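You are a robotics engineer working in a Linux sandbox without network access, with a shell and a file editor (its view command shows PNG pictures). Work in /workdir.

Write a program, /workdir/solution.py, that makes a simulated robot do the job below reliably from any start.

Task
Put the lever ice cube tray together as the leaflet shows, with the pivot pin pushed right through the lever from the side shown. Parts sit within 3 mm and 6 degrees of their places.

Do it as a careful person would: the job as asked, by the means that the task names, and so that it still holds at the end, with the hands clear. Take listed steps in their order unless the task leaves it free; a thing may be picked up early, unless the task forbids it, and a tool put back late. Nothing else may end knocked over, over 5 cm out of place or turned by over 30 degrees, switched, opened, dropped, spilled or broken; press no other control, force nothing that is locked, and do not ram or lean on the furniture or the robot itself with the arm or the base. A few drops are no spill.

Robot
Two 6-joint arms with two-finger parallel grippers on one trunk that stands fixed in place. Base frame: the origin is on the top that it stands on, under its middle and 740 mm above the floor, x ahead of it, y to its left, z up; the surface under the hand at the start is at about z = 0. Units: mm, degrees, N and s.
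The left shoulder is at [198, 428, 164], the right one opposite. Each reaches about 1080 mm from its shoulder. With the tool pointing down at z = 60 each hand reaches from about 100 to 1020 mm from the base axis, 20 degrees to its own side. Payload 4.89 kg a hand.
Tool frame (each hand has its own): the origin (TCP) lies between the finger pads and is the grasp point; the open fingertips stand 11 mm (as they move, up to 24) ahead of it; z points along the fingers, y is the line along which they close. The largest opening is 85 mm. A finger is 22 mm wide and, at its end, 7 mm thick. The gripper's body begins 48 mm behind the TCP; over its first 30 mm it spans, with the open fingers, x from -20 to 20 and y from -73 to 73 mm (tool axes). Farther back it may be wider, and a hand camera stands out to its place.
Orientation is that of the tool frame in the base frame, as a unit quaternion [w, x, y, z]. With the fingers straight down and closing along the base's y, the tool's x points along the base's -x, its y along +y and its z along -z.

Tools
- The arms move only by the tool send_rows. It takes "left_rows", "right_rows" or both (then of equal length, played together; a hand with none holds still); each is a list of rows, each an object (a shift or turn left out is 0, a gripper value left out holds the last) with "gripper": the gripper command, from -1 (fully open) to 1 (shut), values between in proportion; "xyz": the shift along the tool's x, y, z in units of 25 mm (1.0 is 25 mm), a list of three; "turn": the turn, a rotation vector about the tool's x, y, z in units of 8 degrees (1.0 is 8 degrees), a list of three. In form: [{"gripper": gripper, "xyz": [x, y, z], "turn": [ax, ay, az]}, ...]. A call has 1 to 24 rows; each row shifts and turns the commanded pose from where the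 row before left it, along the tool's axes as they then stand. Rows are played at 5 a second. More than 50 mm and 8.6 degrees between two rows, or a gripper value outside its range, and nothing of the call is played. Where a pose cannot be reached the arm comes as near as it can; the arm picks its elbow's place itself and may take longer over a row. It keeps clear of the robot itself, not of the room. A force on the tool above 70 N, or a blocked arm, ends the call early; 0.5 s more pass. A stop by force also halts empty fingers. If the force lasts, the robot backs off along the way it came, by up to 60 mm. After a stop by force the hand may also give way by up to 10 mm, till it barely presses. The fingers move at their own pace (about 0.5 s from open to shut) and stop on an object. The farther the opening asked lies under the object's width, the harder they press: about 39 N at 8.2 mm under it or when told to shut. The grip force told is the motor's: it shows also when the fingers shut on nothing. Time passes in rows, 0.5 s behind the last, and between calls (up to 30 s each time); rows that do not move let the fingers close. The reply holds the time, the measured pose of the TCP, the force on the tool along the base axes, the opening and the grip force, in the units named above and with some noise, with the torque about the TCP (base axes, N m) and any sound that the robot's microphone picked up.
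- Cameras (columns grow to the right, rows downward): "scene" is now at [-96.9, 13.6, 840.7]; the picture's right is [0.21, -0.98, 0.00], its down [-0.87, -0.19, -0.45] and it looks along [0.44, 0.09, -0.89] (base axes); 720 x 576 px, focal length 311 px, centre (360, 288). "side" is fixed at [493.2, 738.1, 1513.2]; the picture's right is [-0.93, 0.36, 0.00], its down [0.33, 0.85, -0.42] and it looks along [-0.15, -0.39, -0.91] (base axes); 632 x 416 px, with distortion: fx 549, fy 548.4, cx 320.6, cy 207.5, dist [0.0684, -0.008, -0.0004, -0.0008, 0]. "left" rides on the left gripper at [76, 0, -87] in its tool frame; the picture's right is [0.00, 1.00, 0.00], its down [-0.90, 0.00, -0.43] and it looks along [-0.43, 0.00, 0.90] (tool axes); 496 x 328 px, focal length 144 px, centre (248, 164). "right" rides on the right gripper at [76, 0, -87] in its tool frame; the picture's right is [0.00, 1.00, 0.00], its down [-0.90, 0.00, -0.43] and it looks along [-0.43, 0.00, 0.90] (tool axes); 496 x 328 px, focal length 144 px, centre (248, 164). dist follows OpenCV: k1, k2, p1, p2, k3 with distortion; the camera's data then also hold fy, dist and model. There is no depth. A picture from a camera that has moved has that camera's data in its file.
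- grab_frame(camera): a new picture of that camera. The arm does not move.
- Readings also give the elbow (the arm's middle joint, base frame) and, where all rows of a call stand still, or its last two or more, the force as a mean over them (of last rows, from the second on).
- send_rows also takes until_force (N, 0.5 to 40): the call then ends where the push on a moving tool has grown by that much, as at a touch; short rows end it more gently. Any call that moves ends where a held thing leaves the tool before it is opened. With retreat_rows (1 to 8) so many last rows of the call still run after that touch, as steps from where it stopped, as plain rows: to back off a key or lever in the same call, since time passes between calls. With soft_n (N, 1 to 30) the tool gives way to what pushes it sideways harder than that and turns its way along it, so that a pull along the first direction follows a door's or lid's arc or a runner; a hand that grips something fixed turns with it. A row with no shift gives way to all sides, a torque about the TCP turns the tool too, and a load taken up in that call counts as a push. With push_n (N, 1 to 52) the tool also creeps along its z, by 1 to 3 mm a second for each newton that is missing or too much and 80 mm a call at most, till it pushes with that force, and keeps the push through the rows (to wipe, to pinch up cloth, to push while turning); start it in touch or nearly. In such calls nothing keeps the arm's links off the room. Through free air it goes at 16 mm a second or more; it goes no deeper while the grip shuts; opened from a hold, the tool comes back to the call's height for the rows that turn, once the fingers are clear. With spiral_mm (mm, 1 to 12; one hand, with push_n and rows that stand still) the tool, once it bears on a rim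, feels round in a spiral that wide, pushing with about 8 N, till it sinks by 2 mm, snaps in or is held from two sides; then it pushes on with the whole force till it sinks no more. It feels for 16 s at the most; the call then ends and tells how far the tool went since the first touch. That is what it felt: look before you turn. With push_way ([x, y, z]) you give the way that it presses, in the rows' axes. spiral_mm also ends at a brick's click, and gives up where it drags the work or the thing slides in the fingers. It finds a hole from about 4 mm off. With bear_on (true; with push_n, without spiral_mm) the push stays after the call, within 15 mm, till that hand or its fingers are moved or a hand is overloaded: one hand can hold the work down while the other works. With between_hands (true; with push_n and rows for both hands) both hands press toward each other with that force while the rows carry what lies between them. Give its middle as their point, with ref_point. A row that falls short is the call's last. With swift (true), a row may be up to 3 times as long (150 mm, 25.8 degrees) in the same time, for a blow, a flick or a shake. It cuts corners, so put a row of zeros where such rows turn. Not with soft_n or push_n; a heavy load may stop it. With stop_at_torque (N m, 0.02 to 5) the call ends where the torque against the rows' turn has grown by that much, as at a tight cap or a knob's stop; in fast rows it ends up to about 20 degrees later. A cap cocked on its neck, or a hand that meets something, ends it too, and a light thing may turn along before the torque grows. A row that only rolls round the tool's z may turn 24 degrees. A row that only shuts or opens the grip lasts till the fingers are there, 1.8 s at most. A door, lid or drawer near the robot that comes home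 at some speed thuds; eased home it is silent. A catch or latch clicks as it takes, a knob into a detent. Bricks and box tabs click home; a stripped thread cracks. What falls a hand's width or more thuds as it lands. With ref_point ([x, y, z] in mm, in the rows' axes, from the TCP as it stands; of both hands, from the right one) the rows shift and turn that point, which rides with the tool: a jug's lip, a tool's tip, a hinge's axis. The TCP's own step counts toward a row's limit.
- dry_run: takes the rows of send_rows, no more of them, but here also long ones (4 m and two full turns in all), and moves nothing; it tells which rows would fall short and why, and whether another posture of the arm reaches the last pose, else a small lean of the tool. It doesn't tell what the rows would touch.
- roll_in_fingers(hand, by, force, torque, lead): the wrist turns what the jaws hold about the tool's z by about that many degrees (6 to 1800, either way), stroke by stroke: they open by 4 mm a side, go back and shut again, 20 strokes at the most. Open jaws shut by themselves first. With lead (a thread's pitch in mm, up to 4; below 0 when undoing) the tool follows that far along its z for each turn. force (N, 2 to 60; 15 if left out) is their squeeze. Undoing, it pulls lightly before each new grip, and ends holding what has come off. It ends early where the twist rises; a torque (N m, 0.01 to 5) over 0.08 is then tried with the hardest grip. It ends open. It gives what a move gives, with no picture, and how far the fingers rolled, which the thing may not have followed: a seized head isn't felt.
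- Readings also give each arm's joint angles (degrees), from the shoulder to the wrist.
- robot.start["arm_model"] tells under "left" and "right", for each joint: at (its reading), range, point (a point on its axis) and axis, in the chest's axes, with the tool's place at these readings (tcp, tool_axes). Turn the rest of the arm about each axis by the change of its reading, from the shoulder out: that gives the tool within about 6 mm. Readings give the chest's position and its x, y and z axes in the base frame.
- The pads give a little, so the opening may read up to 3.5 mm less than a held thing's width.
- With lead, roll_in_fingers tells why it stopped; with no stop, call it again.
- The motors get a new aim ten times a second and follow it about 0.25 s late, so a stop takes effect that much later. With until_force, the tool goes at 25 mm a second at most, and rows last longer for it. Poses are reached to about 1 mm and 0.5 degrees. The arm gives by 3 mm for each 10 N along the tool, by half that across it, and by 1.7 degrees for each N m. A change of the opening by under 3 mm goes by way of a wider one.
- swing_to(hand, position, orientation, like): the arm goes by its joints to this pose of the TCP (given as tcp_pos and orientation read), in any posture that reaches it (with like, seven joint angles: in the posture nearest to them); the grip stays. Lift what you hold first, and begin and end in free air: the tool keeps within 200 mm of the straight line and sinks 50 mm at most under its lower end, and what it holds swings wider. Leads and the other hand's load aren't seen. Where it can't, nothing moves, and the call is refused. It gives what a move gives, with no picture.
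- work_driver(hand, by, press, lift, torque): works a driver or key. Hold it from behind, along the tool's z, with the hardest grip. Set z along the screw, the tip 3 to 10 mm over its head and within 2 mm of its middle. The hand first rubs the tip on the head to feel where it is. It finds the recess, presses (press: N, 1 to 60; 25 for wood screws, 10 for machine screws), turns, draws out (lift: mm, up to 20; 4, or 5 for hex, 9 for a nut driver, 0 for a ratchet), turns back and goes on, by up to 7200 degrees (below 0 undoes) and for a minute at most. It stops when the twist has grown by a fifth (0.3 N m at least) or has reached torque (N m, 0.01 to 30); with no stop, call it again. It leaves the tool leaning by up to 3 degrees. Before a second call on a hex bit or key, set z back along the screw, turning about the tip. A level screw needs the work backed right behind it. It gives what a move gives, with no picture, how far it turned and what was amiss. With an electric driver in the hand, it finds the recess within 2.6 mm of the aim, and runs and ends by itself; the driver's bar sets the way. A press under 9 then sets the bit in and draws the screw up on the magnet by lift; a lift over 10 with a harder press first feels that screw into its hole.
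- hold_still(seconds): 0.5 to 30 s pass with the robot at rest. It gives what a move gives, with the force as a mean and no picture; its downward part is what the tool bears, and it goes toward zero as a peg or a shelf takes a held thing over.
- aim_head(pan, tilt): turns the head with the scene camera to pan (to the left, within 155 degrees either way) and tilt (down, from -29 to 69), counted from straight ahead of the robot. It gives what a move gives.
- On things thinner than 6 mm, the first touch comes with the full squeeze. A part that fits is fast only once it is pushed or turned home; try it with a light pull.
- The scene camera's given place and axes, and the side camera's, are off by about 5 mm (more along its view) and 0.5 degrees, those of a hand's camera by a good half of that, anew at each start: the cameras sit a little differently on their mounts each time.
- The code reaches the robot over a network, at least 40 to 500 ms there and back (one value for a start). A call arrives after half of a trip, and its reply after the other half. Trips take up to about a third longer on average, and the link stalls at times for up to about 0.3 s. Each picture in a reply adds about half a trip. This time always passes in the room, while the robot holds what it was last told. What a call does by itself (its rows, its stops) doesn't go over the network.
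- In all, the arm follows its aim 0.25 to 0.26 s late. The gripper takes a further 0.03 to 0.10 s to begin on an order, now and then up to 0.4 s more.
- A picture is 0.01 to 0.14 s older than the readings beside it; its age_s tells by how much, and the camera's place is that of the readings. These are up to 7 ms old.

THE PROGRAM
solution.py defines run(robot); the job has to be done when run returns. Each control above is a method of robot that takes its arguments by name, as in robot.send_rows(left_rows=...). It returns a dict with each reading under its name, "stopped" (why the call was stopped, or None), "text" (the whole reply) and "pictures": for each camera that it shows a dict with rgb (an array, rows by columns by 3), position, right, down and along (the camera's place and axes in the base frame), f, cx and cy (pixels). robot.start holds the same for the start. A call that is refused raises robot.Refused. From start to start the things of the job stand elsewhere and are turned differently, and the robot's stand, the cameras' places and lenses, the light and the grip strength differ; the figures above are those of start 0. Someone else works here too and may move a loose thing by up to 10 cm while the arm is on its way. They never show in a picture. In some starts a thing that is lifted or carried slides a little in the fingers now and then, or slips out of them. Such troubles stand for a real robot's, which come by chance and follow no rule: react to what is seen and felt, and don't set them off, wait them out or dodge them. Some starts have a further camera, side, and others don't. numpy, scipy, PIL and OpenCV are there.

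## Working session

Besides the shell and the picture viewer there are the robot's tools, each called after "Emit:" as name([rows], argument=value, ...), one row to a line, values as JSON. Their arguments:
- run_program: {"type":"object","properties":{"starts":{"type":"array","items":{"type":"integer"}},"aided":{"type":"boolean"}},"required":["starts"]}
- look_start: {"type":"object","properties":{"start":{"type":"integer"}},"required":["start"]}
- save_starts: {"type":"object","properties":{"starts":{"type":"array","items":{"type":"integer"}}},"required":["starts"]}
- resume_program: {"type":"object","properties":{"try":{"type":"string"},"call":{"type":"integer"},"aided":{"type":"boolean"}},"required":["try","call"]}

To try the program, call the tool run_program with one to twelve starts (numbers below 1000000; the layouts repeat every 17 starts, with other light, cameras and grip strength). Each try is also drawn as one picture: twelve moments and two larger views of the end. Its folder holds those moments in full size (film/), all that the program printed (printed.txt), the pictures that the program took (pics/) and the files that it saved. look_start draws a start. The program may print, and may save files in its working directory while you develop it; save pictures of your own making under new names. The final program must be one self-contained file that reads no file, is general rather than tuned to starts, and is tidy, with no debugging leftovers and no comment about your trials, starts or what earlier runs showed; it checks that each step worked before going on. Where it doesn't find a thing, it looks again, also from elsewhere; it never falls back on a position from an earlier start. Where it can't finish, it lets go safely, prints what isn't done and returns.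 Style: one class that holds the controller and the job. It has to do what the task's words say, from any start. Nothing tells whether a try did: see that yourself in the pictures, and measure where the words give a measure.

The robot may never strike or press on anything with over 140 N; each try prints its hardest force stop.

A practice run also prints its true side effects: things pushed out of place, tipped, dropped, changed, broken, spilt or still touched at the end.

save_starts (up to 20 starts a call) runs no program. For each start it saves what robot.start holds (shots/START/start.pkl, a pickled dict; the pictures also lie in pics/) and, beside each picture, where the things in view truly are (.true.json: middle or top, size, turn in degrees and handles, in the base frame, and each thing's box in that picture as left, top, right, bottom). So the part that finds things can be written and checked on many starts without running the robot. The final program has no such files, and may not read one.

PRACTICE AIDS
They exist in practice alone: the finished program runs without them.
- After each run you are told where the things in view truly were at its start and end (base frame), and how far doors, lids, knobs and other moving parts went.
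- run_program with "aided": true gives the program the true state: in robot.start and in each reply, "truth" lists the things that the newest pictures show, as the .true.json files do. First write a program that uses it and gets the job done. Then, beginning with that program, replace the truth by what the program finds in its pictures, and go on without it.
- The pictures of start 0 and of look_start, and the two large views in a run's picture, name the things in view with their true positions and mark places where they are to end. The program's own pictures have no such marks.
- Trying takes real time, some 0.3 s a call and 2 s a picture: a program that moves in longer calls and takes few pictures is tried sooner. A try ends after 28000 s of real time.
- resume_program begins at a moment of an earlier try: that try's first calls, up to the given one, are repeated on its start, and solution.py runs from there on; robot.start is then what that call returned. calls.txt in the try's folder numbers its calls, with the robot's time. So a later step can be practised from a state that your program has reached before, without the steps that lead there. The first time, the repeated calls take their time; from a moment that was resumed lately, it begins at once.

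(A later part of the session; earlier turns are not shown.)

Emit:
run_program(starts=[17,18,19,21,22,25], aided=true)

```text
start 17: the program ran to its end; ended at 378 s after 294 calls; force stops 0; side effects: none; picture: runs/012_start17/film.png
truly, at the start (base frame, mm): ice cube pan middle [280.0, 109.0, 19.0], turned 66.0 degrees; slotted spine middle [504.0, -207.0, 36.0], turned -117.0 degrees; divider middle [311.0, 530.0, 29.0], turned -59.0 degrees; divider middle [332.0, 494.0, 29.0], turned -59.0 degrees; divider middle [354.0, 458.0, 29.0], turned -59.0 degrees; divider middle [375.0, 422.0, 29.0], turned -59.0 degrees; divider middle [397.0, 386.0, 29.0], turned -59.0 degrees; divider middle [418.0, 350.0, 29.0], turned -59.0 degrees; link rail middle [282.0, -216.0, 18.0], turned -97.0 degrees; lever middle [143.0, -196.0, 10.0], turned 136.0 degrees; pivot pin middle [444.0, -24.0, 7.0], turned -107.0 degrees; leaflet middle [603.0, 229.0, 133.0], turned -93.0 degrees; spine stand middle [504.0, -207.0, 8.0], turned -117.0 degrees; rail rest middle [282.0, -216.0, 6.0], turned -97.0 degrees
truly, at the end (base frame, mm): ice cube pan middle [281.0, 108.0, 19.0], turned 66.0 degrees; slotted spine middle [282.0, 108.0, 35.0], turned -114.0 degrees; divider middle [316.0, 186.0, 28.0], turned -114.0 degrees; divider middle [303.0, 155.0, 28.0], turned -114.0 degrees; divider middle [289.0, 124.0, 28.0], turned -114.0 degrees; divider middle [275.0, 93.0, 28.0], turned -114.0 degrees; divider middle [261.0, 61.0, 28.0], turned -114.0 degrees; divider middle [247.0, 30.0, 28.0], turned -114.0 degrees; link rail middle [282.0, 109.0, 42.0], turned -114.0 degrees; lever middle [277.0, 94.0, 57.0], turned -114.0 degrees; pivot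 pin middle [236.0, 11.0, 58.0], turned -113.0 degrees
 11 (left hand): the force snd None
   placed [-0.1 -0.5 24. ] -114.0 0 [4.0, 52.0] pan [281. 108.] 66
divider grip [21.  0. 44.] [-1.  0. -0.]
252 divider grip: off [-0.  -0.2  0. ] F [ 0.3  0.7 -0.3] M [0.0, 0.03, 0.04] w 2.4 g 27.9 stop None snd None
      inhand lifted (no pic) None [ 0.2 -0.1  0.4] tilt 0 [47.0, 95.0]
      inhand over [-0.1 -0.  -0.3] tilt 0 [72.0, 121.0]
267 divider in: off [0.2 0.2 0.1] F [ 1.5 -0.4 -0.2] M [-0.03, -0.01, 0.01] w 2.4 g 28.2 stop stopped in row 11 (left hand): the force snd None
   placed [-0.2 -0.5 24. ] -114.0 0 [4.0, 52.0] pan [281. 108.] 66
rail grip [ 0. -0. 24.] [ 1. -0. -0.]
287 rail grip: off [0.2 0.2 0.1] F [ 0.6  0.2 -0.9] M [0.01, 0.01, 0.06] w 29.9 g 33.1 stop None snd None
      inhand lifted (no pic) None [ 0.  -0.   0.5] tilt 0 [52.0, 63.0]
      inhand over [-0.4  0.1 -0.3] tilt 0 [89.0, 100.0]
301 rail in: off [-1.4  0.4  0.2] F [-0.6  0.4 -3.9] M [0.03, 0.1, -0.01] w 29.9 g 33.9 stop None snd None
   placed [-1.8 -0.8  6. ] -114.0 0 [36.0, 47.0] pan [281. 108.] 66
lever grip [60. -0. 27.] [ 1. -0. -0.]
318 lever grip: off [ 0.4 -0.1  0. ] F [-0.8 -0.7 -0.6] M [0.05, 0.05, 0.02] w 29.9 g 33.4 stop None snd None
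      inhand lifted (no pic) None [-0.6  0.4  0.2] tilt 0 [39.0, 59.0]
      inhand over [-0.1  1.  -0.2] tilt 0 [100.0, 120.0]
333 lever in: off [-0.2  1.2 -0.1] F [ 1.  -0.4 -0.4] M [-0.05, -0.01, -0.03] w 29.9 g 33.3 stop stopped in row 7 (right hand): the force snd None
   placed [ 0.1 -0.7 10. ] -114.0 0 [47.0, 66.0] pan [281. 108.] 66
pin grip [-16.   0.  25.] [-1.  0. -0.]
348 pin grip: off [ 0.2 -0.1  0. ] F [ 0.6 -0.5  0.2] M [0.03, 0.01, -0.01] w 14.9 g 34.0 stop None snd None
      inhand lifted (no pic) None [0.6 0.  0.4] tilt 90 [70.0, 86.0]
      inhand over [ 0.3 -0.6 -0.3] tilt 90 [105.0, 120.0]
363 pin 22: off [21.7  0.7 -0.4] F [-0.9 -0.5 -0.5] M [0.0, 0.0, 0.01] w 14.9 g 34.4 stop None snd None
364 pin 16: off [15.  -0.4  0.7] F [0.1 0.9 0.2] M [0.01, 0.0, -0.04] w 14.9 g 33.4 stop None snd None
365 pin 10: off [10.6  0.1  0. ] F [ 0.2 -0.4 -0.5] M [-0.01, -0.01, 0.0] w 14.9 g 34.0 stop None snd None
366 pin 4: off [ 4.4  0.2 -0.3] F [ 0.2  1.1 -0.3] M [0.0, -0.01, -0.04] w 14.9 g 33.9 stop None snd None
368 pin 0: off [-0.7  0.   0.3] F [ 0.4 -0.2  0.3] M [0.01, -0.01, 0.0] w 14.9 g 34.2 stop None snd None
368 pin -2: off [-1.3 -0.6  0.1] F [1.8 1.1 0.5] M [0.01, 0.02, 0.01] w 14.9 g 33.8 stop None snd None
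   placed [5.3 0.6 7.5] -113.0 95 [48.0, 68.0] pan [281. 108.] 66

start 18: the program ran to its end; ended at 139 s after 100 calls; force stops 0; side effects: none; picture: runs/012_start18/film.png
truly, at the start (base frame, mm): ice cube pan middle [231.0, 40.0, 19.0], turned -49.0 degrees; slotted spine middle [435.0, -297.0, 36.0], turned -77.0 degrees; divider middle [282.0, 437.0, 29.0], turned -118.0 degrees; divider middle [263.0, 400.0, 29.0], turned -118.0 degrees; divider middle [243.0, 363.0, 29.0], turned -118.0 degrees; divider middle [224.0, 326.0, 29.0], turned -118.0 degrees; divider middle [204.0, 288.0, 29.0], turned -118.0 degrees; divider middle [185.0, 251.0, 29.0], turned -118.0 degrees; link rail middle [301.0, -212.0, 18.0], turned -77.0 degrees; lever middle [144.0, -189.0, 10.0], turned 134.0 degrees; pivot pin middle [451.0, 12.0, 7.0], turned -77.0 degrees; leaflet middle [595.0, -62.0, 133.0], turned -90.0 degrees; rail rest middle [301.0, -212.0, 6.0], turned -77.0 degrees
truly, at the end (base frame, mm): ice cube pan middle [231.0, 40.0, 19.0], turned -49.0 degrees; slotted spine middle [231.0, 40.0, 35.0], turned -49.0 degrees; divider middle [175.0, 104.0, 28.0], turned 131.0 degrees; divider middle [315.0, 366.0, 12.0], turned -28.0 degrees; divider middle [243.0, 362.0, 29.0], turned -118.0 degrees; divider middle [224.0, 325.0, 29.0], turned -118.0 degrees; divider middle [204.0, 288.0, 29.0], turned -118.0 degrees; divider middle [184.0, 251.0, 29.0], turned -118.0 degrees; link rail middle [301.0, -212.0, 18.0], turned -77.0 degrees; lever middle [144.0, -189.0, 10.0], turned 134.0 degrees; pivot pin middle [451.0, 12.0, 7.0], turned -77.0 degrees; divider stand middle [233.0, 344.0, 9.0], turned -118.0 degrees; leaflet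 middle [595.0, -62.0, 133.0], turned -90.0 degrees
spine grip [-0.  0. 36.] [-1.  0. -0.]
74 spine grip: off [-0.4  0.5 -0.1] F [ 0.3  0.4 -0.4] M [-0.02, 0.02, -0.04] w 2.3 g 27.7 stop None snd None
      inhand lifted (no pic) None [ 0.4  0.2 -0.4] tilt 0 [44.0, 108.0]
      inhand over [0.2 0.6 0.3] tilt 0 [75.0, 138.0]
90 spine in: off [ 0.2  0.4 -0.1] F [-0.6 -0.1 -2.2] M [-0.07, -0.03, 0.01] w 2.3 g 27.4 stop stopped in row 11 (right hand): the forc snd None
   placed [ 0.  0. 31.] -49.0 0 [4.0, 66.0] pan [231.  40.] -49
divider grip [21.  0. 44.] [-1.  0. -0.]
107 divider grip: off [-0.2 -0.2 -0.3] F [-0.3  0.1 -0.5] M [0.02, -0.04, -0.02] w 2.3 g 27.2 stop None snd None
      inhand lifted (no pic) None [-0.1  0.5  0. ] tilt 0 [46.0, 94.0]
      inhand over [-0.3 -0.3 -2.5] tilt 4 [66.0, 121.0]
119 divider in: off [-0.1  0.6 -1.1] F [-0.2 -0.4 -0.6] M [0.07, -0.06, -0.01] w 2.3 g 27.3 stop stopped in row 11 (left hand): the force snd None
   placed [ 0.3 -0.  24. ] 131.0 0 [4.0, 52.0] pan [231.  40.] -49
divider grip [25.  0. 45.] [-0.98  0.    0.17]
134 divider grip: off [ 0.1 -0.2  0.5] F [ 0.4 -0.   0.1] M [0.02, -0.04, -0.04] w 2.1 g 27.3 stop None snd None
      inhand lifted (no pic) None [0.5 0.5 0.1] tilt 0 [47.0, 95.0]
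138 carry failed: off  F [-0.6 -0.6 -0.5] M [0.01, -0.02, -0.01] w 0.2 g 26.6 stop stopped in row 9 (left hand): the held t snd None
      inhand failed [-61.9 -51.5 -54.6] tilt 0 [5.0, 53.0]
taken
trouble no way divider

start 19: the program ran to its end; ended at 443 s after 304 calls; force stops 0; side effects: none; picture: runs/012_start19/film.png
truly, at the start (base frame, mm): ice cube pan middle [218.0, -10.0, 19.0], turned 6.0 degrees; slotted spine middle [442.0, -345.0, 36.0], turned -91.0 degrees; divider middle [283.0, 439.0, 29.0], turned -88.0 degrees; divider middle [284.0, 397.0, 29.0], turned -88.0 degrees; divider middle [285.0, 355.0, 29.0], turned -88.0 degrees; divider middle [287.0, 313.0, 29.0], turned -88.0 degrees; divider middle [288.0, 271.0, 29.0], turned -88.0 degrees; divider middle [289.0, 229.0, 29.0], turned -88.0 degrees; link rail middle [350.0, -306.0, 18.0], turned -97.0 degrees; lever middle [106.0, -209.0, 10.0], turned -149.0 degrees; pivot pin middle [442.0, -25.0, 7.0], turned -73.0 degrees; leaflet middle [652.0, -95.0, 133.0], turned -75.0 degrees; divider stand middle [286.0, 334.0, 9.0], turned -88.0 degrees
truly, at the end (base frame, mm): ice cube pan middle [218.0, -10.0, 19.0], turned 6.0 degrees; slotted spine middle [218.0, -9.0, 35.0], turned 6.0 degrees; divider middle [133.0, -19.0, 28.0], turned -174.0 degrees; divider middle [167.0, -15.0, 28.0], turned -174.0 degrees; divider middle [201.0, -11.0, 28.0], turned -174.0 degrees; divider middle [235.0, -8.0, 28.0], turned -174.0 degrees; divider middle [269.0, -4.0, 28.0], turned -174.0 degrees; divider middle [303.0, -1.0, 28.0], turned -174.0 degrees; link rail middle [219.0, -10.0, 42.0], turned 6.0 degrees; lever middle [233.0, -7.0, 57.0], turned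 6.0 degrees; pivot pin middle [325.0, -1.0, 58.0], turned 5.0 degrees
  placed [-1.6  0.5 24. ] -174.0 0 [4.0, 52.0] pan [218. -10.] 6
divider grip [21.  0. 44.] [-1.  0. -0.]
292 divider grip: off [-0.6  0.1 -0.2] F [ 0.4 -0.3  0.4] M [-0.01, -0.03, 0.01] w 2.4 g 29.0 stop None snd None
      inhand lifted (no pic) None [-0.1 -0.1 -0.1] tilt 0 [47.0, 96.0]
      inhand over [-0.4 -0.4  0.4] tilt 1 [73.0, 122.0]
307 divider in: off [-0.7  0.4 -0.1] F [ 0.9 -0.8 -1.6] M [-0.01, 0.01, -0.02] w 2.4 g 30.0 stop stopped in row 11 (left hand): the force snd None
   placed [-0.1  0.5 24. ] -174.0 0 [4.0, 52.0] pan [218. -10.] 6
rail grip [ 0. -0. 24.] [ 1. -0. -0.]
334 rail grip: off [-0.7  0.2 -0.3] F [0.4 0.3 0.3] M [0.02, 0.0, 0.0] w 30.0 g 34.4 stop None snd None
      inhand lifted (no pic) None [ 1.  -0.5 -0.7] tilt 0 [51.0, 62.0]
      inhand over [ 0.4  0.3 -0.7] tilt 0 [88.0, 99.0]
350 rail in: off [ 0.5  0.1 -0.3] F [ 0.2  0.7 -0.6] M [-0.01, 0.07, 0.03] w 30.0 g 34.2 stop stopped in row 7 (right hand): the force snd None
   placed [ 1.  -0.1  6. ] 6.0 0 [36.0, 47.0] pan [218. -10.] 6
lever grip [-60.  -0.  27.] [ 1. -0. -0.]
370 lever grip: off [-0.3  0.  -0.2] F [ 0.3  1.  -0.2] M [0.07, -0.08, -0.05] w 21.7 g 34.7 stop None snd None
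      inhand lifted (no pic) None [ 0.7  0.1 -0.6] tilt 0 [39.0, 59.0]
      inhand over [ 1.6  0.3 -0. ] tilt 0 [100.0, 120.0]
388 lever in: off [ 0.9 -0.6 -0.2] F [-0.2 -1.1 -0.5] M [-0.01, -0.06, 0.02] w 21.7 g 34.7 stop stopped in row 7 (right hand): the force snd None
   placed [ 1.6  0.2 10. ] 6.0 0 [47.0, 66.0] pan [218. -10.] 6
pin grip [-16.   0.  25.] [-1.  0. -0.]
408 pin grip: off [ 0.  -0.2 -0.7] F [-0.5  1.2 -0.4] M [0.0, -0.01, 0.03] w 15.0 g 33.9 stop None snd None
      inhand lifted (no pic) None [ 0.7 -0.7 -0.5] tilt 90 [69.0, 85.0]
      inhand over [ 0.3 -0.4 -0.6] tilt 90 [105.0, 120.0]
425 pin 22: off [22.2 -0.3  0. ] F [-0.6  0.2 -1.3] M [-0.02, 0.0, -0.01] w 15.0 g 34.9 stop None snd None
427 pin 16: off [15.5 -0.3 -0.3] F [0.4 0.9 0. ] M [0.01, 0.01, -0.01] w 15.0 g 34.6 stop None snd None
428 pin 10: off [10.3  0.5  0.3] F [-0.6 -0.2  0.4] M [0.01, 0.02, -0.01] w 15.0 g 35.1 stop None snd None
429 pin 4: off [4.1 0.  0.4] F [-0.1  0.6 -0.6] M [0.05, -0.03, 0.01] w 15.0 g 35.1 stop None snd None
431 pin 0: off [ 0.  -0.6  0.2] F [-0.1 -0.1  0.4] M [-0.01, 0.02, 0.01] w 15.0 g 35.0 stop None snd None
432 pin -2: off [-1.8  0.1 -0.8] F [ 0.8 -0.  -0.1] M [-0.03, 0.0, 0.01] w 15.0 g 34.7 stop None snd None
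   placed [4.8 0.1 7.5] 5.0 96 [47.0, 69.0] pan [218. -10.] 6

start 21: the program ran to its end; ended at 377 s after 290 calls; force stops 0; side effects: none; picture: runs/012_start21/film.png
truly, at the start (base frame, mm): ice cube pan middle [241.0, -33.0, 19.0], turned 107.0 degrees; slotted spine middle [467.0, -288.0, 36.0], turned -90.0 degrees; divider middle [312.0, 356.0, 29.0], turned -116.0 degrees; divider middle [293.0, 319.0, 29.0], turned -116.0 degrees; divider middle [275.0, 281.0, 29.0], turned -116.0 degrees; divider middle [256.0, 243.0, 29.0], turned -116.0 degrees; divider middle [237.0, 205.0, 29.0], turned -116.0 degrees; divider middle [219.0, 168.0, 29.0], turned -116.0 degrees; link rail middle [384.0, -313.0, 18.0], turned -88.0 degrees; lever middle [303.0, -335.0, 10.0], turned -81.0 degrees; pivot pin middle [286.0, -198.0, 7.0], turned -95.0 degrees; leaflet middle [662.0, -72.0, 133.0], turned -95.0 degrees; spine stand middle [467.0, -288.0, 8.0], turned -90.0 degrees; rail rest middle [384.0, -313.0, 6.0], turned -88.0 degrees
truly, at the end (base frame, mm): ice cube pan middle [240.0, -32.0, 19.0], turned 107.0 degrees; slotted spine middle [467.0, -288.0, 36.0], turned -90.0 degrees; divider middle [208.0, 74.0, 28.0], turned 106.0 degrees; divider middle [226.0, 11.0, 5.0], turned -66.0 degrees; divider middle [237.0, -22.0, 7.0], turned 107.0 degrees; divider middle [244.0, -46.0, 8.0], turned -73.0 degrees; divider middle [261.0, -109.0, 19.0], turned -73.0 degrees; divider middle [214.0, 130.0, 29.0], turned -113.0 degrees; link rail middle [243.0, -50.0, 23.0], turned -73.0 degrees; lever middle [231.0, -27.0, 31.0], turned -73.0 degrees; pivot pin middle [276.0, -128.0, 42.0], turned -77.0 degrees
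e snd None
   placed [ 0.  -0.2 24. ] -73.0 0 [4.0, 52.0] pan [241. -37.] 107
divider grip [21.  0. 44.] [-1.  0. -0.]
258 divider grip: off [-0.3 -0.   0.1] F [-0.7 -0.1 -0.3] M [0.0, -0.01, -0.03] w 2.2 g 31.2 stop None snd None
      inhand lifted (no pic) stopped in row 6 (left hand): the held thing left the tool; the commanded pose is now the measured one [  0.6   0.  -42.1] tilt 0 [5.0, 53.0]
      inhand over [ -0.8  30.8 -69.2] tilt 0 [4.0, 52.0]
269 divider in: off [ 0.6 -1.1  2.2] F [ 0.2 -0.4  0.2] M [-0.01, -0.01, 0.02] w 0.1 g 29.9 stop None snd None
rail grip [ 0. -0. 24.] [ 1. -0. -0.]
294 rail grip: off [ 0.3 -0.2  0.2] F [-0.1 -0.4 -0.2] M [0.0, 0.0, 0.0] w 30.0 g 37.1 stop None snd None
      inhand lifted (no pic) None [ 0.1 -0.3  0.4] tilt 0 [52.0, 64.0]
      inhand over [-0.5  0.1  0.6] tilt 0 [86.0, 97.0]
308 rail in: off [ 0.  -0.4  0.9] F [-0.7  1.8 -5.6] M [-0.35, -0.03, -0.05] w 30.0 g 36.7 stop None snd None
   placed [ 1.2  0.7 -5. ] -73.0 12 [6.0, 56.0] pan [242. -39.] 107
lever grip [ 0. -0. 27.] [ 1. -0. -0.]
321 lever grip: off [ 0.2 -0.4  0. ] F [ 0.2  0.8 -0.4] M [0.02, -0.01, 0.0] w 22.0 g 36.5 stop None snd None
      inhand lifted (no pic) None [ 0.5 -0.3 -0.7] tilt 0 [40.0, 59.0]
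      inhand over [ 0.7 -0.4 -0.1] tilt 0 [100.0, 120.0]
336 lever in: off [ 0.6 -0.5 -0.5] F [ 0.3  0.5 -0.3] M [-0.09, -0.04, -0.02] w 22.0 g 36.9 stop stopped in row 7 (right hand): the force snd None
   placed [-22.2   2.   -9. ] -74.0 7 [15.0, 60.0] pan [242. -38.] 107
pin grip [-8.  0. 27.] [-0.94  0.    0.34]
352 pin grip: off [ 0.2 -0.6  0. ] F [-0.4  0.2  0.1] M [-0.01, 0.02, 0.01] w 15.2 g 36.9 stop None snd None
      inhand lifted (no pic) None [ 0.5  0.3 -0.6] tilt 89 [69.0, 85.0]
      inhand over [ 0.2 -0.1 -0.4] tilt 89 [104.0, 120.0]
363 pin 22: off [20.6 -0.5  7.5] F [-0.3 -0.9  0.3] M [0.03, -0.01, 0.02] w 14.7 g 36.7 stop None snd None
364 pin 16: off [15.3  0.1  5.8] F [0.1 0.2 0.1] M [0.05, -0.01, -0.03] w 14.7 g 36.5 stop None snd None
366 pin 10: off [ 8.4 -0.2  3.4] F [-0.3 -0.6 -0.2] M [0.0, -0.03, -0.02] w 14.7 g 36.9 stop None snd None
367 pin 4: off [4.1 1.  1.2] F [-1.   0.3 -0. ] M [0.03, -0.02, 0.01] w 14.7 g 36.5 stop None snd None
368 pin 0: off [-0.3 -0.  -0.6] F [-0.1 -0.4  0.2] M [-0.02, -0.03, 0.02] w 14.7 g 36.6 stop None snd None
369 pin -2: off [-1.7 -0.2 -0.7] F [ 1.   0.4 -1.3] M [-0.01, 0.02, 0.03] w 14.7 g 36.6 stop None snd None
   placed [13.7  6.1 -8.5] -77.0 97 [30.0, 54.0] pan [240. -32.] 107

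start 22: the program ran to its end; ended at 537 s after 304 calls; force stops 0; side effects: none; picture: runs/012_start22/film.png
truly, at the start (base frame, mm): ice cube pan middle [201.0, -99.0, 19.0], turned 29.0 degrees; slotted spine middle [493.0, -401.0, 36.0], turned -72.0 degrees; divider middle [266.0, 331.0, 29.0], turned -89.0 degrees; divider middle [267.0, 289.0, 29.0], turned -89.0 degrees; divider middle [267.0, 247.0, 29.0], turned -89.0 degrees; divider middle [268.0, 205.0, 29.0], turned -89.0 degrees; divider middle [268.0, 163.0, 29.0], turned -89.0 degrees; divider middle [269.0, 121.0, 29.0], turned -89.0 degrees; link rail middle [366.0, -326.0, 18.0], turned -65.0 degrees; lever middle [192.0, -307.0, 10.0], turned 157.0 degrees; pivot pin middle [479.0, -89.0, 7.0], turned -121.0 degrees; leaflet middle [665.0, 37.0, 133.0], turned -91.0 degrees; spine stand middle [493.0, -401.0, 8.0], turned -72.0 degrees; rail rest middle [366.0, -326.0, 6.0], turned -65.0 degrees; divider stand middle [267.0, 226.0, 9.0], turned -89.0 degrees
truly, at the end (base frame, mm): ice cube pan middle [192.0, -88.0, 19.0], turned 20.0 degrees; slotted spine middle [192.0, -88.0, 35.0], turned 20.0 degrees; divider middle [112.0, -117.0, 28.0], turned -160.0 degrees; divider middle [144.0, -105.0, 28.0], turned -160.0 degrees; divider middle [176.0, -94.0, 28.0], turned -160.0 degrees; divider middle [208.0, -82.0, 28.0], turned -160.0 degrees; divider middle [240.0, -71.0, 28.0], turned -160.0 degrees; divider middle [272.0, -59.0, 28.0], turned -160.0 degrees; link rail middle [192.0, -88.0, 42.0], turned 20.0 degrees; lever middle [206.0, -82.0, 57.0], turned 20.0 degrees; pivot pin middle [294.0, -54.0, 58.0], turned 20.0 degrees
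 force snd None
   placed [-0.1 -0.  24. ] -152.0 0 [4.0, 52.0] pan [ 204. -102.] 28
divider grip [21.  0. 44.] [-1.  0. -0.]
357 divider grip: off [-1.2  1.7  7.8] F [  3.2  -0.2 -24.6] M [-0.15, 0.02, 0.0] w 2.3 g 15.2 stop None snd None
      inhand lifted (no pic) None [ 1.9 -0.2  7.8] tilt 1 [45.0, 93.0]
      inhand over [ 1.6 -0.9  7.7] tilt 0 [80.0, 129.0]
376 divider in: off [-0.2 -0.2  3.6] F [-0.7  0.2  0.7] M [-0.01, 0.03, 0.01] w 2.3 g 14.9 stop None snd None
   placed [ 1.4  0.7 24. ] -160.0 0 [4.0, 52.0] pan [192. -88.] 20
rail grip [-0.  0. 24.] [-1.  0. -0.]
408 rail grip: off [-0.3  0.7  0.5] F [-1.3  0.4  0.3] M [0.1, -0.02, 0.0] w 29.9 g 34.9 stop None snd None
      inhand lifted (no pic) None [ 0.  -0.7  0.5] tilt 0 [52.0, 64.0]
      inhand over [ 0.2 -0.5  0.6] tilt 0 [88.0, 100.0]
427 rail in: off [-1.1  0.1  0.4] F [ 0.3 -0.3 -0.6] M [0.05, -0.02, -0.05] w 29.9 g 34.8 stop stopped in row 7 (right hand): the force snd None
   placed [ 0.9 -0.3  6. ] 20.0 0 [36.0, 47.0] pan [192. -88.] 20
lever grip [-68.   0.  29.] [ 0.94 -0.    0.34]
450 lever grip: off [ 0.1  0.3 -0.1] F [ 0.  -0.3 -1.2] M [0.01, 0.06, 0.03] w 21.8 g 35.0 stop None snd None
      inhand lifted (no pic) None [0.4 0.5 0. ] tilt 0 [39.0, 59.0]
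      inhand over [-0.3 -0.1  0.5] tilt 0 [101.0, 121.0]
475 lever in: off [ 0.5 -0.2 -2.2] F [ 0.6  0.3 -1.2] M [-0.09, 0.12, -0.03] w 21.8 g 35.1 stop stopped in row 7 (right hand): the force snd None
   placed [ 0.3 -0.4 10. ] 20.0 0 [47.0, 66.0] pan [192. -88.] 20
pin grip [-16.   0.  25.] [-1.  0. -0.]
502 pin grip: off [-0.3  0.4  0.4] F [ 0.2 -0.2 -0.2] M [0.01, 0.05, -0.01] w 14.7 g 34.6 stop None snd None
      inhand lifted (no pic) None [-0.8 -0.2  0.1] tilt 89 [70.0, 86.0]
      inhand over [-0.8 -0.6  0.2] tilt 89 [104.0, 120.0]
518 pin 22: off [21.9  0.1  0.7] F [ 0.4 -0.1 -0.9] M [-0.02, 0.0, -0.01] w 14.7 g 35.7 stop None snd None
520 pin 16: off [15.5 -0.2 -0.1] F [-0.2 -0.6  0.2] M [0.02, 0.02, 0.0] w 14.7 g 35.0 stop None snd None
522 pin 10: off [9.8 0.1 0.1] F [ 0.5 -1.3 -0.1] M [0.0, -0.01, -0.01] w 14.7 g 34.2 stop None snd None
523 pin 4: off [ 4.6 -0.1  0.4] F [-0.1  0.1 -0.1] M [-0.05, 0.01, -0.04] w 14.7 g 34.4 stop None snd None
525 pin 0: off [-0.4 -0.1  0.1] F [-0.2 -0.2 -0. ] M [0.03, 0.0, -0.01] w 14.7 g 35.5 stop None snd None
526 pin -2: off [-1.4 -0.   0.2] F [ 0.7  0.8 -0.7] M [0.0, -0.01, 0.01] w 14.7 g 34.7 stop None snd None
   placed [4.1 0.  7.5] 20.0 95 [48.0, 67.0] pan [192. -88.] 20

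start 25: the program ran to its end; ended at 370 s after 290 calls; force stops 0; side effects: none; picture: runs/012_start25/film.png
truly, at the start (base frame, mm): ice cube pan middle [267.0, -46.0, 19.0], turned -93.0 degrees; slotted spine middle [488.0, -332.0, 36.0], turned -113.0 degrees; divider middle [449.0, 394.0, 29.0], turned -110.0 degrees; divider middle [435.0, 355.0, 29.0], turned -110.0 degrees; divider middle [421.0, 315.0, 29.0], turned -110.0 degrees; divider middle [407.0, 276.0, 29.0], turned -110.0 degrees; divider middle [393.0, 236.0, 29.0], turned -110.0 degrees; divider middle [379.0, 196.0, 29.0], turned -110.0 degrees; link rail middle [381.0, -249.0, 18.0], turned -85.0 degrees; lever middle [226.0, -288.0, 10.0], turned 18.0 degrees; pivot pin middle [394.0, -71.0, 7.0], turned -66.0 degrees; leaflet middle [682.0, -76.0, 133.0], turned -82.0 degrees; rail rest middle [381.0, -249.0, 6.0], turned -85.0 degrees; spine stand middle [488.0, -332.0, 8.0], turned -113.0 degrees; divider stand middle [414.0, 295.0, 9.0], turned -110.0 degrees
truly, at the end (base frame, mm): ice cube pan middle [253.0, -73.0, 19.0], turned -94.0 degrees; slotted spine middle [253.0, -72.0, 35.0], turned -94.0 degrees; divider middle [259.0, 12.0, 28.0], turned -94.0 degrees; divider middle [256.0, -22.0, 28.0], turned -94.0 degrees; divider middle [254.0, -56.0, 28.0], turned -94.0 degrees; divider middle [251.0, -90.0, 28.0], turned -93.0 degrees; divider middle [249.0, -123.0, 28.0], turned -94.0 degrees; divider middle [247.0, -157.0, 28.0], turned -94.0 degrees; link rail middle [252.0, -73.0, 42.0], turned -94.0 degrees; lever middle [251.0, -88.0, 57.0], turned -93.0 degrees; pivot pin middle [242.0, -179.0, 58.0], turned -96.0 degrees
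in row 11 (left hand): the force snd None
   placed [-0.5  0.8 24. ] -94.0 0 [4.0, 52.0] pan [252. -73.] -94
divider grip [21.  0. 44.] [-1.  0. -0.]
244 divider grip: off [ 0.1 -0.1  0. ] F [-0.1  0.1  0.9] M [0.03, -0.04, 0.0] w 2.3 g 35.1 stop None snd None
      inhand lifted (no pic) None [0.1 0.  0.5] tilt 0 [46.0, 95.0]
      inhand over [-0.2 -0.1 -0.3] tilt 0 [72.0, 121.0]
259 divider in: off [-0.6  0.3  0.1] F [ 0.8  0.2 -4.6] M [0.06, 0.08, -0.03] w 2.3 g 35.2 stop None snd None
   placed [ 0.9 -0.1 24. ] -94.0 0 [4.0, 52.0] pan [252. -73.] -94
rail grip [ 0. -0. 24.] [ 1. -0. -0.]
284 rail grip: off [-0.1 -0.4 -0.1] F [ 0.5  1.1 -0.5] M [-0.01, -0.01, 0.02] w 29.8 g 40.2 stop None snd None
      inhand lifted (no pic) None [ 0.4 -0.3 -0.1] tilt 0 [51.0, 63.0]
      inhand over [ 0.8  0.3 -0. ] tilt 0 [88.0, 99.0]
294 rail in: off [ 0.   0.  -0.2] F [ 0.2  0.8 -1. ] M [-0.03, -0.01, 0.03] w 29.8 g 40.4 stop stopped in row 7 (right hand): the force snd None
   placed [0. 0. 6.] -94.0 0 [36.0, 47.0] pan [252. -73.] -94
lever grip [60.  0. 27.] [-1.  0. -0.]
309 lever grip: off [ 0.5 -0.3 -0.5] F [-0.3 -0.2  1. ] M [0.01, -0.1, -0.03] w 29.8 g 40.3 stop None snd None
      inhand lifted (no pic) None [ 0.5 -0.2 -0.3] tilt 0 [39.0, 59.0]
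      inhand over [ 0.2 -0.6  0.1] tilt 0 [99.0, 118.0]
324 lever in: off [ 0.6 -0.1 -0.5] F [0.4 0.6 0.1] M [-0.04, 0.02, 0.0] w 29.8 g 40.7 stop stopped in row 7 (right hand): the force snd None
   placed [ 0.5  0.1 10. ] -94.0 0 [47.0, 66.0] pan [252. -73.] -94
pin grip [-16.   0.  25.] [-1.  0. -0.]
341 pin grip: off [-0.2 -0.9 -0.2] F [-0.4  0.2  0.1] M [0.0, -0.01, 0.0] w 14.8 g 40.6 stop None snd None
      inhand lifted (no pic) None [0.3 0.3 0.1] tilt 90 [71.0, 86.0]
      inhand over [-0.3  0.1 -0.4] tilt 90 [104.0, 119.0]
356 pin 22: off [21.4  0.  -0.9] F [-0.3  0.6  0.1] M [-0.02, 0.03, 0.02] w 14.8 g 40.7 stop None snd None
357 pin 16: off [17.1 -0.4 -0.2] F [-0.1  0.5  1.5] M [0.02, 0.01, -0.06] w 14.8 g 41.3 stop None snd None
358 pin 10: off [10.2  0.8  0.4] F [0.  0.5 0.2] M [0.02, 0.0, 0.0] w 14.8 g 41.0 stop None snd None
360 pin 4: off [ 2.6 -0.4  0. ] F [ 1.   0.3 -0.6] M [-0.01, 0.01, -0.02] w 14.8 g 40.6 stop None snd None
361 pin 0: off [ 0.8 -0.4 -0.1] F [ 0.9 -0.2 -0.1] M [0.0, 0.02, 0.03] w 14.8 g 40.3 stop None snd None
362 pin -2: off [-1.5  0.8 -0.3] F [ 0.8 -0.7 -0.2] M [0.0, 0.04, 0.0] w 14.8 g 41.3 stop None snd None
   placed [3.4 1.  7.5] -96.0 96 [47.0, 69.0] pan [253. -73.] -94
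```

```bash
cd /workdir && cut -c1-190 runs/012_start21/printed.txt | head -52; echo ------; cut -c1-190 runs/012_start22/printed.txt | head -50
```

```text
spine grip [ 0. -0. 36.] [ 1. -0. -0.]
79 spine grip: off [-0.1 -0.2  0.2] F [ 0.1  0.1 -0.1] M [-0.02, -0.01, 0.03] w 2.5 g 31.3 stop None snd None
      inhand lifted (no pic) stopped in row 6 (right hand): the held thing left the tool; the commanded pose is now the measured one [  0.1   0.6 -40. ] tilt 0 [5.0, 67.0]
      inhand over [309.  142.7 -71.4] tilt 0 [5.0, 67.0]
90 spine in: off [-0.4 -0.2  2.6] F [ 0.4 -0.5 -0.2] M [0.0, -0.01, 0.0] w 0.0 g 29.6 stop None snd None
   placed [309.9 141.6  32. ] -90.0 0 [5.0, 67.0] pan [241. -33.] 107
divider grip [21.  0. 44.] [-1.  0. -0.]
112 divider grip: off [ 0.5 -0.2 -0.8] F [-0.2  0.4 -0.4] M [-0.03, 0.0, -0.01] w 2.5 g 31.6 stop None snd None
      inhand lifted (no pic) None [ 0.3 -0.1 -0.5] tilt 0 [46.0, 94.0]
      inhand over [ 0.3 -0.4 -0.8] tilt 0 [71.0, 119.0]
128 divider in: off [-0.3  0.3 -0.6] F [ 0.  -0.4 -0.9] M [0.02, 0.0, -0.04] w 2.5 g 31.2 stop stopped in row 11 (left hand): the force snd None
   placed [ 0.2  0.2 24. ] 107.0 0 [4.0, 52.0] pan [241. -33.] 107
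divider grip [21.  0. 44.] [-1.  0. -0.]
144 divider grip: off [-0.  -0.4 -0.2] F [0.  0.5 0.4] M [0.0, -0.01, -0.02] w 2.4 g 31.3 stop None snd None
      inhand lifted (no pic) None [ 0.5 -0.3 -0.1] tilt 0 [47.0, 95.0]
      inhand over [ 0.3 -0.6 -2.1] tilt 3 [67.0, 121.0]
160 divider in: off [ 0.1  0.4 -0.9] F [-0.1 -0.4 -2.2] M [0.01, 0.06, -0.01] w 2.4 g 31.0 stop stopped in row 11 (left hand): the force snd None
   placed [ 0.  -0.2 24. ] 107.0 0 [4.0, 52.0] pan [241. -33.] 107
divider grip [21.  0. 44.] [-1.  0. -0.]
176 divider grip: off [0.  0.1 0.1] F [-0.3  0.6  0.5] M [0.01, 0.02, 0.0] w 2.5 g 31.2 stop None snd None
      inhand lifted (no pic) None [-0.8 -0.2 -2.1] tilt 5 [40.0, 96.0]
      inhand over [-0.4  0.4 -2.6] tilt 4 [66.0, 121.0]
191 divider in: off [ 0.6  0.8 -0.7] F [-0.1  0.5 -0. ] M [0.0, 0.0, 0.01] w 2.5 g 31.7 stop stopped in row 11 (left hand): the force snd None
   placed [-0.9  0.5 24. ] 107.0 0 [4.0, 52.0] pan [241. -33.] 107
divider grip [21.  0. 44.] [-1.  0. -0.]
208 divider grip: off [-0.1 -0.1 -0.4] F [-0.4 -0.   0.1] M [0.02, 0.0, -0.03] w 2.5 g 31.2 stop None snd None
      inhand lifted (no pic) None [-0.8 -0.1 -0.7] tilt 0 [46.0, 94.0]
      inhand over [-0.4 -0.  -0.2] tilt 1 [71.0, 119.0]
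222 divider in: off [ 0.  -0.3 -0.5] F [ 0.2  0.1 -0.9] M [0.0, 0.01, 0.02] w 2.5 g 31.3 stop stopped in row 11 (left hand): the force snd None
   placed [ 0.1  0.2 24. ] -73.0 0 [4.0, 52.0] pan [241. -33.] 107
divider grip [21.  0. 44.] [-1.  0. -0.]
235 divider grip: off [-0.2 -0.4 -0.2] F [-0.4 -0.7 -0.6] M [0.01, -0.05, 0.05] w 2.4 g 31.3 stop None snd None
      inhand lifted (no pic) None [-0.2 -0.2 -0.4] tilt 0 [46.0, 95.0]
      inhand over [-0.4 -0.1 -0. ] tilt 0 [73.0, 121.0]
248 divider in: off [-0.1 -0.  -0.2] F [ 0.6 -1.1  0.4] M [0.01, -0.03, -0.01] w 2.4 g 31.1 stop stopped in row 11 (left hand): the force snd None
   placed [ 0.  -0.2 24. ] -73.0 0 [4.0, 52.0] pan [241. -37.] 107
divider grip [21.  0. 44.] [-1.  0. -0.]
258 divider grip: off [-0.3 -0.   0.1] F [-0.7 -0.1 -0.3] M [0.0, -0.01, -0.03] w 2.2 g 31.2 stop None snd None
      inhand lifted (no pic) stopped in row 6 (left hand): the held thing left the tool; the commanded pose is now the measured one [  0.6   0.  -42.1] tilt 0 [5.0, 53.0]
      inhand over [ -0.8  30.8 -69.2] tilt 0 [4.0, 52.0]
269 divider in: off [ 0.6 -1.1  2.2] F [ 0.2 -0.4  0.2] M [-0.01, -0.01, 0.02] w 0.1 g 29.9 stop None snd None
rail grip [ 0. -0. 24.] [ 1. -0. -0.]
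294 rail grip: off [ 0.3 -0.2  0.2] F [-0.1 -0.4 -0.2] M [0.0, 0.0, 0.0] w 30.0 g 37.1 stop None snd None
      inhand lifted (no pic) None [ 0.1 -0.3  0.4] tilt 0 [52.0, 64.0]
      inhand over [-0.5  0.1  0.6] tilt 0 [86.0, 97.0]
308 rail in: off [ 0.  -0.4  0.9] F [-0.7  1.8 -5.6] M [-0.35, -0.03, -0.05] w 30.0 g 36.7 stop None snd None
   placed [ 1.2  0.7 -5. ] -73.0 12 [6.0, 56.0] pan [242. -39.] 107
lever grip [ 0. -0. 27.] [ 1. -0. -0.]
321 lever grip: off [ 0.2 -0.4  0. ] F [ 0.2  0.8 -0.4] M [0.02, -0.01, 0.0] w 22.0 g 36.5 stop None snd None
      inhand lifted (no pic) None [ 0.5 -0.3 -0.7] tilt 0 [40.0, 59.0]
      inhand over [ 0.7 -0.4 -0.1] tilt 0 [100.0, 120.0]
336 lever in: off [ 0.6 -0.5 -0.5] F [ 0.3  0.5 -0.3] M [-0.09, -0.04, -0.02] w 22.0 g 36.9 stop stopped in row 7 (right hand): the force snd None
------
spine grip [ 0. -0. 36.] [ 1. -0. -0.]
99 spine grip: off [-0.4 -0.7  0.6] F [-0.5  0.4  0.2] M [0.02, -0.03, -0.01] w 2.4 g 29.7 stop None snd None
      inhand lifted (no pic) None [0.6 0.  0.8] tilt 0 [46.0, 108.0]
      inhand over [1.3 0.1 0. ] tilt 0 [75.0, 137.0]
120 spine in: off [ 0.  -0.4  0.7] F [ 0.   0.8 -1. ] M [-0.07, 0.11, -0.02] w 2.4 g 30.0 stop stopped in row 11 (right hand): the forc snd None
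   placed [-0.9  0.5 31. ] 29.0 0 [4.0, 66.0] pan [202. -99.] 29
divider grip [21.  0. 44.] [-1.  0. -0.]
152 divider grip: off [-0.9  0.7 -0.8] F [-0.8  1.  -0.7] M [0.0, -0.01, 0.04] w 2.8 g 29.2 stop None snd None
      inhand lifted (no pic) None [-1.3 -0.  -0.4] tilt 0 [46.0, 94.0]
      inhand over [-0.9 -0.2 -0.5] tilt 0 [71.0, 119.0]
174 divider in: off [-0.5 -0.2 -0.8] F [-0.5  0.4 -0.6] M [-0.04, -0.01, 0.0] w 2.8 g 29.7 stop stopped in row 11 (left hand): the force snd None
   placed [-0.5 -0.5 24. ] -151.0 0 [4.0, 52.0] pan [202. -99.] 29
divider grip [21.  0. 44.] [-1.  0. -0.]
190 divider grip: off [ 0.2 -0.3 -0.2] F [ 0.3 -0.3 -0.7] M [-0.04, 0.0, 0.0] w 2.5 g 29.2 stop None snd None
      inhand lifted (no pic) None [-0.4 -0.4  0.3] tilt 0 [46.0, 95.0]
      inhand over [ 0.1 -0.1 -0.5] tilt 1 [73.0, 122.0]
211 divider in: off [-0.   1.  -0.4] F [-0.1  1.1  0.5] M [0.02, 0.0, -0.05] w 2.5 g 28.9 stop stopped in row 11 (left hand): the force snd None
   placed [-0.3  0.9 24. ] -151.0 0 [4.0, 52.0] pan [202. -99.] 29
divider grip [21.  0. 44.] [-1.  0. -0.]
232 divider grip: off [ 0.6 -0.2 -0.2] F [ 0.  0. -1.] M [-0.02, -0.02, 0.02] w 2.2 g 29.5 stop None snd None
      inhand lifted (no pic) None [ 1.   0.2 -0.5] tilt 0 [47.0, 95.0]
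      inhand over [ 0.1  0.6 -0. ] tilt 0 [71.0, 119.0]
252 divider in: off [ 0.9  0.6 -0.3] F [ 0.9  0.6 -0.4] M [-0.02, -0.02, 0.0] w 2.2 g 29.2 stop stopped in row 11 (left hand): the force snd None
   placed [-1.1  0.5 24. ] -151.0 0 [4.0, 52.0] pan [202. -99.] 29
divider grip [21.  0. 44.] [-1.  0. -0.]
273 divider grip: off [ 0.4 -0.5  0.2] F [-0.5  0.1  0.1] M [0.0, -0.03, 0.01] w 2.6 g 29.0 stop None snd None
      inhand lifted (no pic) None [ 0.3 -0.   0.1] tilt 0 [47.0, 95.0]
      inhand over [0.1 0.6 0.1] tilt 1 [72.0, 121.0]
292 divider in: off [-0.7  0.3  0.3] F [ 0.9 -0.1 -2.1] M [0.08, 0.06, 0.0] w 2.6 g 29.4 stop stopped in row 11 (left hand): the force snd None
   placed [ 0.3 -0.  24. ] -151.0 0 [4.0, 52.0] pan [202. -99.] 29
divider grip [21.  0. 44.] [-1.  0. -0.]
313 divider grip: off [ 0.  -0.5  0.8] F [-0.   0.2  0.3] M [0.01, 0.01, 0.0] w 2.4 g 29.2 stop None snd None
      inhand lifted (no pic) None [-0.2  0.1  0.3] tilt 0 [47.0, 95.0]
      inhand over [0.5 0.1 0.9] tilt 0 [73.0, 121.0]
332 divider in: off [-0.2  0.5  0.7] F [-0.3 -0.4  0.4] M [-0.01, 0.04, -0.02] w 2.4 g 29.4 stop stopped in row 11 (left hand): the force snd None
   placed [-0.1 -0.  24. ] -152.0 0 [4.0, 52.0] pan [ 204. -102.] 28
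divider grip [21.  0. 44.] [-1.  0. -0.]
357 divider grip: off [-1.2  1.7  7.8] F [  3.2  -0.2 -24.6] M [-0.15, 0.02, 0.0] w 2.3 g 15.2 stop None snd None
      inhand lifted (no pic) None [ 1.9 -0.2  7.8] tilt 1 [45.0, 93.0]
      inhand over [ 1.6 -0.9  7.7] tilt 0 [80.0, 129.0]
376 divider in: off [-0.2 -0.2  3.6] F [-0.7  0.2  0.7] M [-0.01, 0.03, 0.01] w 2.3 g 14.9 stop None snd None
   placed [ 1.4  0.7 24. ] -160.0 0 [4.0, 52.0] pan [192. -88.] 20
rail grip [-0.  0. 24.] [-1.  0. -0.]
408 rail grip: off [-0.3  0.7  0.5] F [-1.3  0.4  0.3] M [0.1, -0.02, 0.0] w 29.9 g 34.9 stop None snd None
      inhand lifted (no pic) None [ 0.  -0.7  0.5] tilt 0 [52.0, 64.0]
      inhand over [ 0.2 -0.5  0.6] tilt 0 [88.0, 100.0]
427 rail in: off [-1.1  0.1  0.4] F [ 0.3 -0.3 -0.6] M [0.05, -0.02, -0.05] w 29.9 g 34.8 stop stopped in row 7 (right hand): the force snd None
   placed [ 0.9 -0.3  6. ] 20.0 0 [36.0, 47.0] pan [192. -88.] 20
lever grip [-68.   0.  29.] [ 0.94 -0.    0.34]
450 lever grip: off [ 0.1  0.3 -0.1] F [ 0.  -0.3 -1.2] M [0.01, 0.06, 0.03] w 21.8 g 35.0 stop None snd None
```

```bash
cd /workdir && for s in 17 19 25; do echo == $s; grep -E "inhand|placed|retry" runs/012_start$s/printed.txt | cut -c1-120 | head -22; done; cat runs/012_start18/printed.txt | tail -5
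```

```text
== 17
      inhand lifted (no pic) None [ 0.1 -0.6  0.4] tilt 0 [44.0, 108.0]
      inhand over [ 0.3 -0.5  0.2] tilt 0 [75.0, 137.0]
   placed [-1.3  0.5 31. ] -114.0 0 [4.0, 66.0] pan [280. 108.] 66
      inhand lifted (no pic) None [ 0.7 -0.2 -1.2] tilt 1 [45.0, 94.0]
      inhand over [ 1.4 -0.  -1. ] tilt 0 [72.0, 120.0]
   placed [ 0.7 -0.4 24. ] -114.0 0 [4.0, 52.0] pan [281. 108.] 66
      inhand lifted (no pic) None [ 0.2 -0.2 -0.1] tilt 0 [47.0, 96.0]
      inhand over [-0.3  0.3 -0.3] tilt 0 [72.0, 120.0]
   placed [ 0.5 -0.4 24. ] -114.0 0 [4.0, 52.0] pan [281. 108.] 66
      inhand lifted (no pic) None [ 0.5 -0.3 -0.2] tilt 0 [47.0, 95.0]
      inhand over [ 0.  -0.4 -0.2] tilt 0 [72.0, 120.0]
   placed [ 0.8  0.9 24. ] -114.0 0 [4.0, 52.0] pan [281. 108.] 66
      inhand lifted (no pic) None [ 0.8 -0.7 -0.5] tilt 0 [47.0, 96.0]
      inhand over [ 0.8 -0.2  0.3] tilt 0 [71.0, 120.0]
   placed [ 1.5  1.3 24. ] -114.0 0 [4.0, 52.0] pan [281. 108.] 66
      inhand lifted (no pic) None [ 0.2  0.  -0.1] tilt 1 [47.0, 96.0]
      inhand over [-0.1  0.5  0.6] tilt 0 [73.0, 122.0]
   placed [-0.1 -0.5 24. ] -114.0 0 [4.0, 52.0] pan [281. 108.] 66
      inhand lifted (no pic) None [ 0.2 -0.1  0.4] tilt 0 [47.0, 95.0]
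      inhand over [-0.1 -0.  -0.3] tilt 0 [72.0, 121.0]
   placed [-0.2 -0.5 24. ] -114.0 0 [4.0, 52.0] pan [281. 108.] 66
      inhand lifted (no pic) None [ 0.  -0.   0.5] tilt 0 [52.0, 63.0]
== 19
      inhand lifted (no pic) None [ 0.6 -0.3  0.5] tilt 0 [44.0, 107.0]
      inhand over [ 0.3 -0.1 -0.5] tilt 0 [75.0, 138.0]
   placed [ 1.  -0.1 31. ] 6.0 0 [4.0, 66.0] pan [218. -10.] 6
      inhand lifted (no pic) None [-1.1  0.3  0. ] tilt 0 [47.0, 95.0]
      inhand over [-0.8 -0.3  0.4] tilt 0 [70.0, 119.0]
   placed [-0.8  0.6 24. ] -174.0 0 [4.0, 52.0] pan [218. -10.] 6
      inhand lifted (no pic) None [ 0.3 -0.2  0.7] tilt 0 [47.0, 95.0]
      inhand over [-0.3 -0.1  1. ] tilt 0 [72.0, 121.0]
   placed [ 0.7  0.6 24. ] -174.0 0 [4.0, 52.0] pan [218. -10.] 6
      inhand lifted (no pic) None [0.2 0.4 0.9] tilt 0 [47.0, 96.0]
      inhand over [0.5 0.4 0.9] tilt 0 [74.0, 123.0]
   placed [ 0.3  0.9 24. ] -174.0 0 [4.0, 52.0] pan [218. -10.] 6
      inhand lifted (no pic) None [-0.9  0.  -0. ] tilt 0 [47.0, 96.0]
      inhand over [-0.1 -0.5  0.4] tilt 0 [72.0, 120.0]
   placed [-0.1  1.1 24. ] -174.0 0 [4.0, 52.0] pan [218. -10.] 6
      inhand lifted (no pic) None [-1.5 -0.1 -0.6] tilt 0 [45.0, 93.0]
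      inhand over [-1.4  0.4 -0.7] tilt 0 [74.0, 123.0]
   placed [-1.6  0.5 24. ] -174.0 0 [4.0, 52.0] pan [218. -10.] 6
      inhand lifted (no pic) None [-0.1 -0.1 -0.1] tilt 0 [47.0, 96.0]
      inhand over [-0.4 -0.4  0.4] tilt 1 [73.0, 122.0]
   placed [-0.1  0.5 24. ] -174.0 0 [4.0, 52.0] pan [218. -10.] 6
      inhand lifted (no pic) None [ 1.  -0.5 -0.7] tilt 0 [51.0, 62.0]
== 25
      inhand lifted (no pic) None [ 0.2 -0.3 -0.3] tilt 0 [44.0, 106.0]
      inhand over [ 0.3  0.1 -0.4] tilt 0 [77.0, 140.0]
   placed [ 0. -0. 31.] -93.0 0 [4.0, 66.0] pan [266. -46.] -93
      inhand lifted (no pic) None [-1.2  0.3 -0.1] tilt 0 [46.0, 94.0]
      inhand over [-1.  -0.4  0.5] tilt 0 [74.0, 122.0]
   placed [ 0.6 -0.9 24. ] -93.0 0 [4.0, 52.0] pan [266. -46.] -93
      inhand lifted (no pic) None [-0.1  0.   0.8] tilt 0 [46.0, 95.0]
      inhand over [-0.3 -0.   0. ] tilt 0 [73.0, 121.0]
   placed [-0.7  0.  24. ] -93.0 0 [4.0, 52.0] pan [266. -46.] -93
      inhand lifted (no pic) None [ 0.2  0.5 -0.1] tilt 0 [47.0, 96.0]
      inhand over [ 0.7  0.1 -0.1] tilt 0 [72.0, 121.0]
   placed [ 0.1  0.  24. ] -93.0 0 [4.0, 52.0] pan [266. -46.] -93
      inhand lifted (no pic) None [-0.8  0.   0.7] tilt 0 [48.0, 96.0]
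      inhand over [-1.   0.1  0.6] tilt 0 [75.0, 124.0]
   placed [-0.8 -0.1 24. ] -93.0 0 [4.0, 52.0] pan [262. -53.] -94
      inhand lifted (no pic) None [-0.6 -0.7  1.2] tilt 0 [47.0, 96.0]
      inhand over [-0.3  0.4  0.2] tilt 0 [74.0, 122.0]
   placed [-0.5  0.8 24. ] -94.0 0 [4.0, 52.0] pan [252. -73.] -94
      inhand lifted (no pic) None [0.1 0.  0.5] tilt 0 [46.0, 95.0]
      inhand over [-0.2 -0.1 -0.3] tilt 0 [72.0, 121.0]
   placed [ 0.9 -0.1 24. ] -94.0 0 [4.0, 52.0] pan [252. -73.] -94
      inhand lifted (no pic) None [ 0.4 -0.3 -0.1] tilt 0 [51.0, 63.0]
      inhand lifted (no pic) None [0.5 0.5 0.1] tilt 0 [47.0, 95.0]
138 carry failed: off  F [-0.6 -0.6 -0.5] M [0.01, -0.02, -0.01] w 0.2 g 26.6 stop stopped in row 9 (left hand): the held t snd None
      inhand failed [-61.9 -51.5 -54.6] tilt 0 [5.0, 53.0]
taken
trouble no way divider
```

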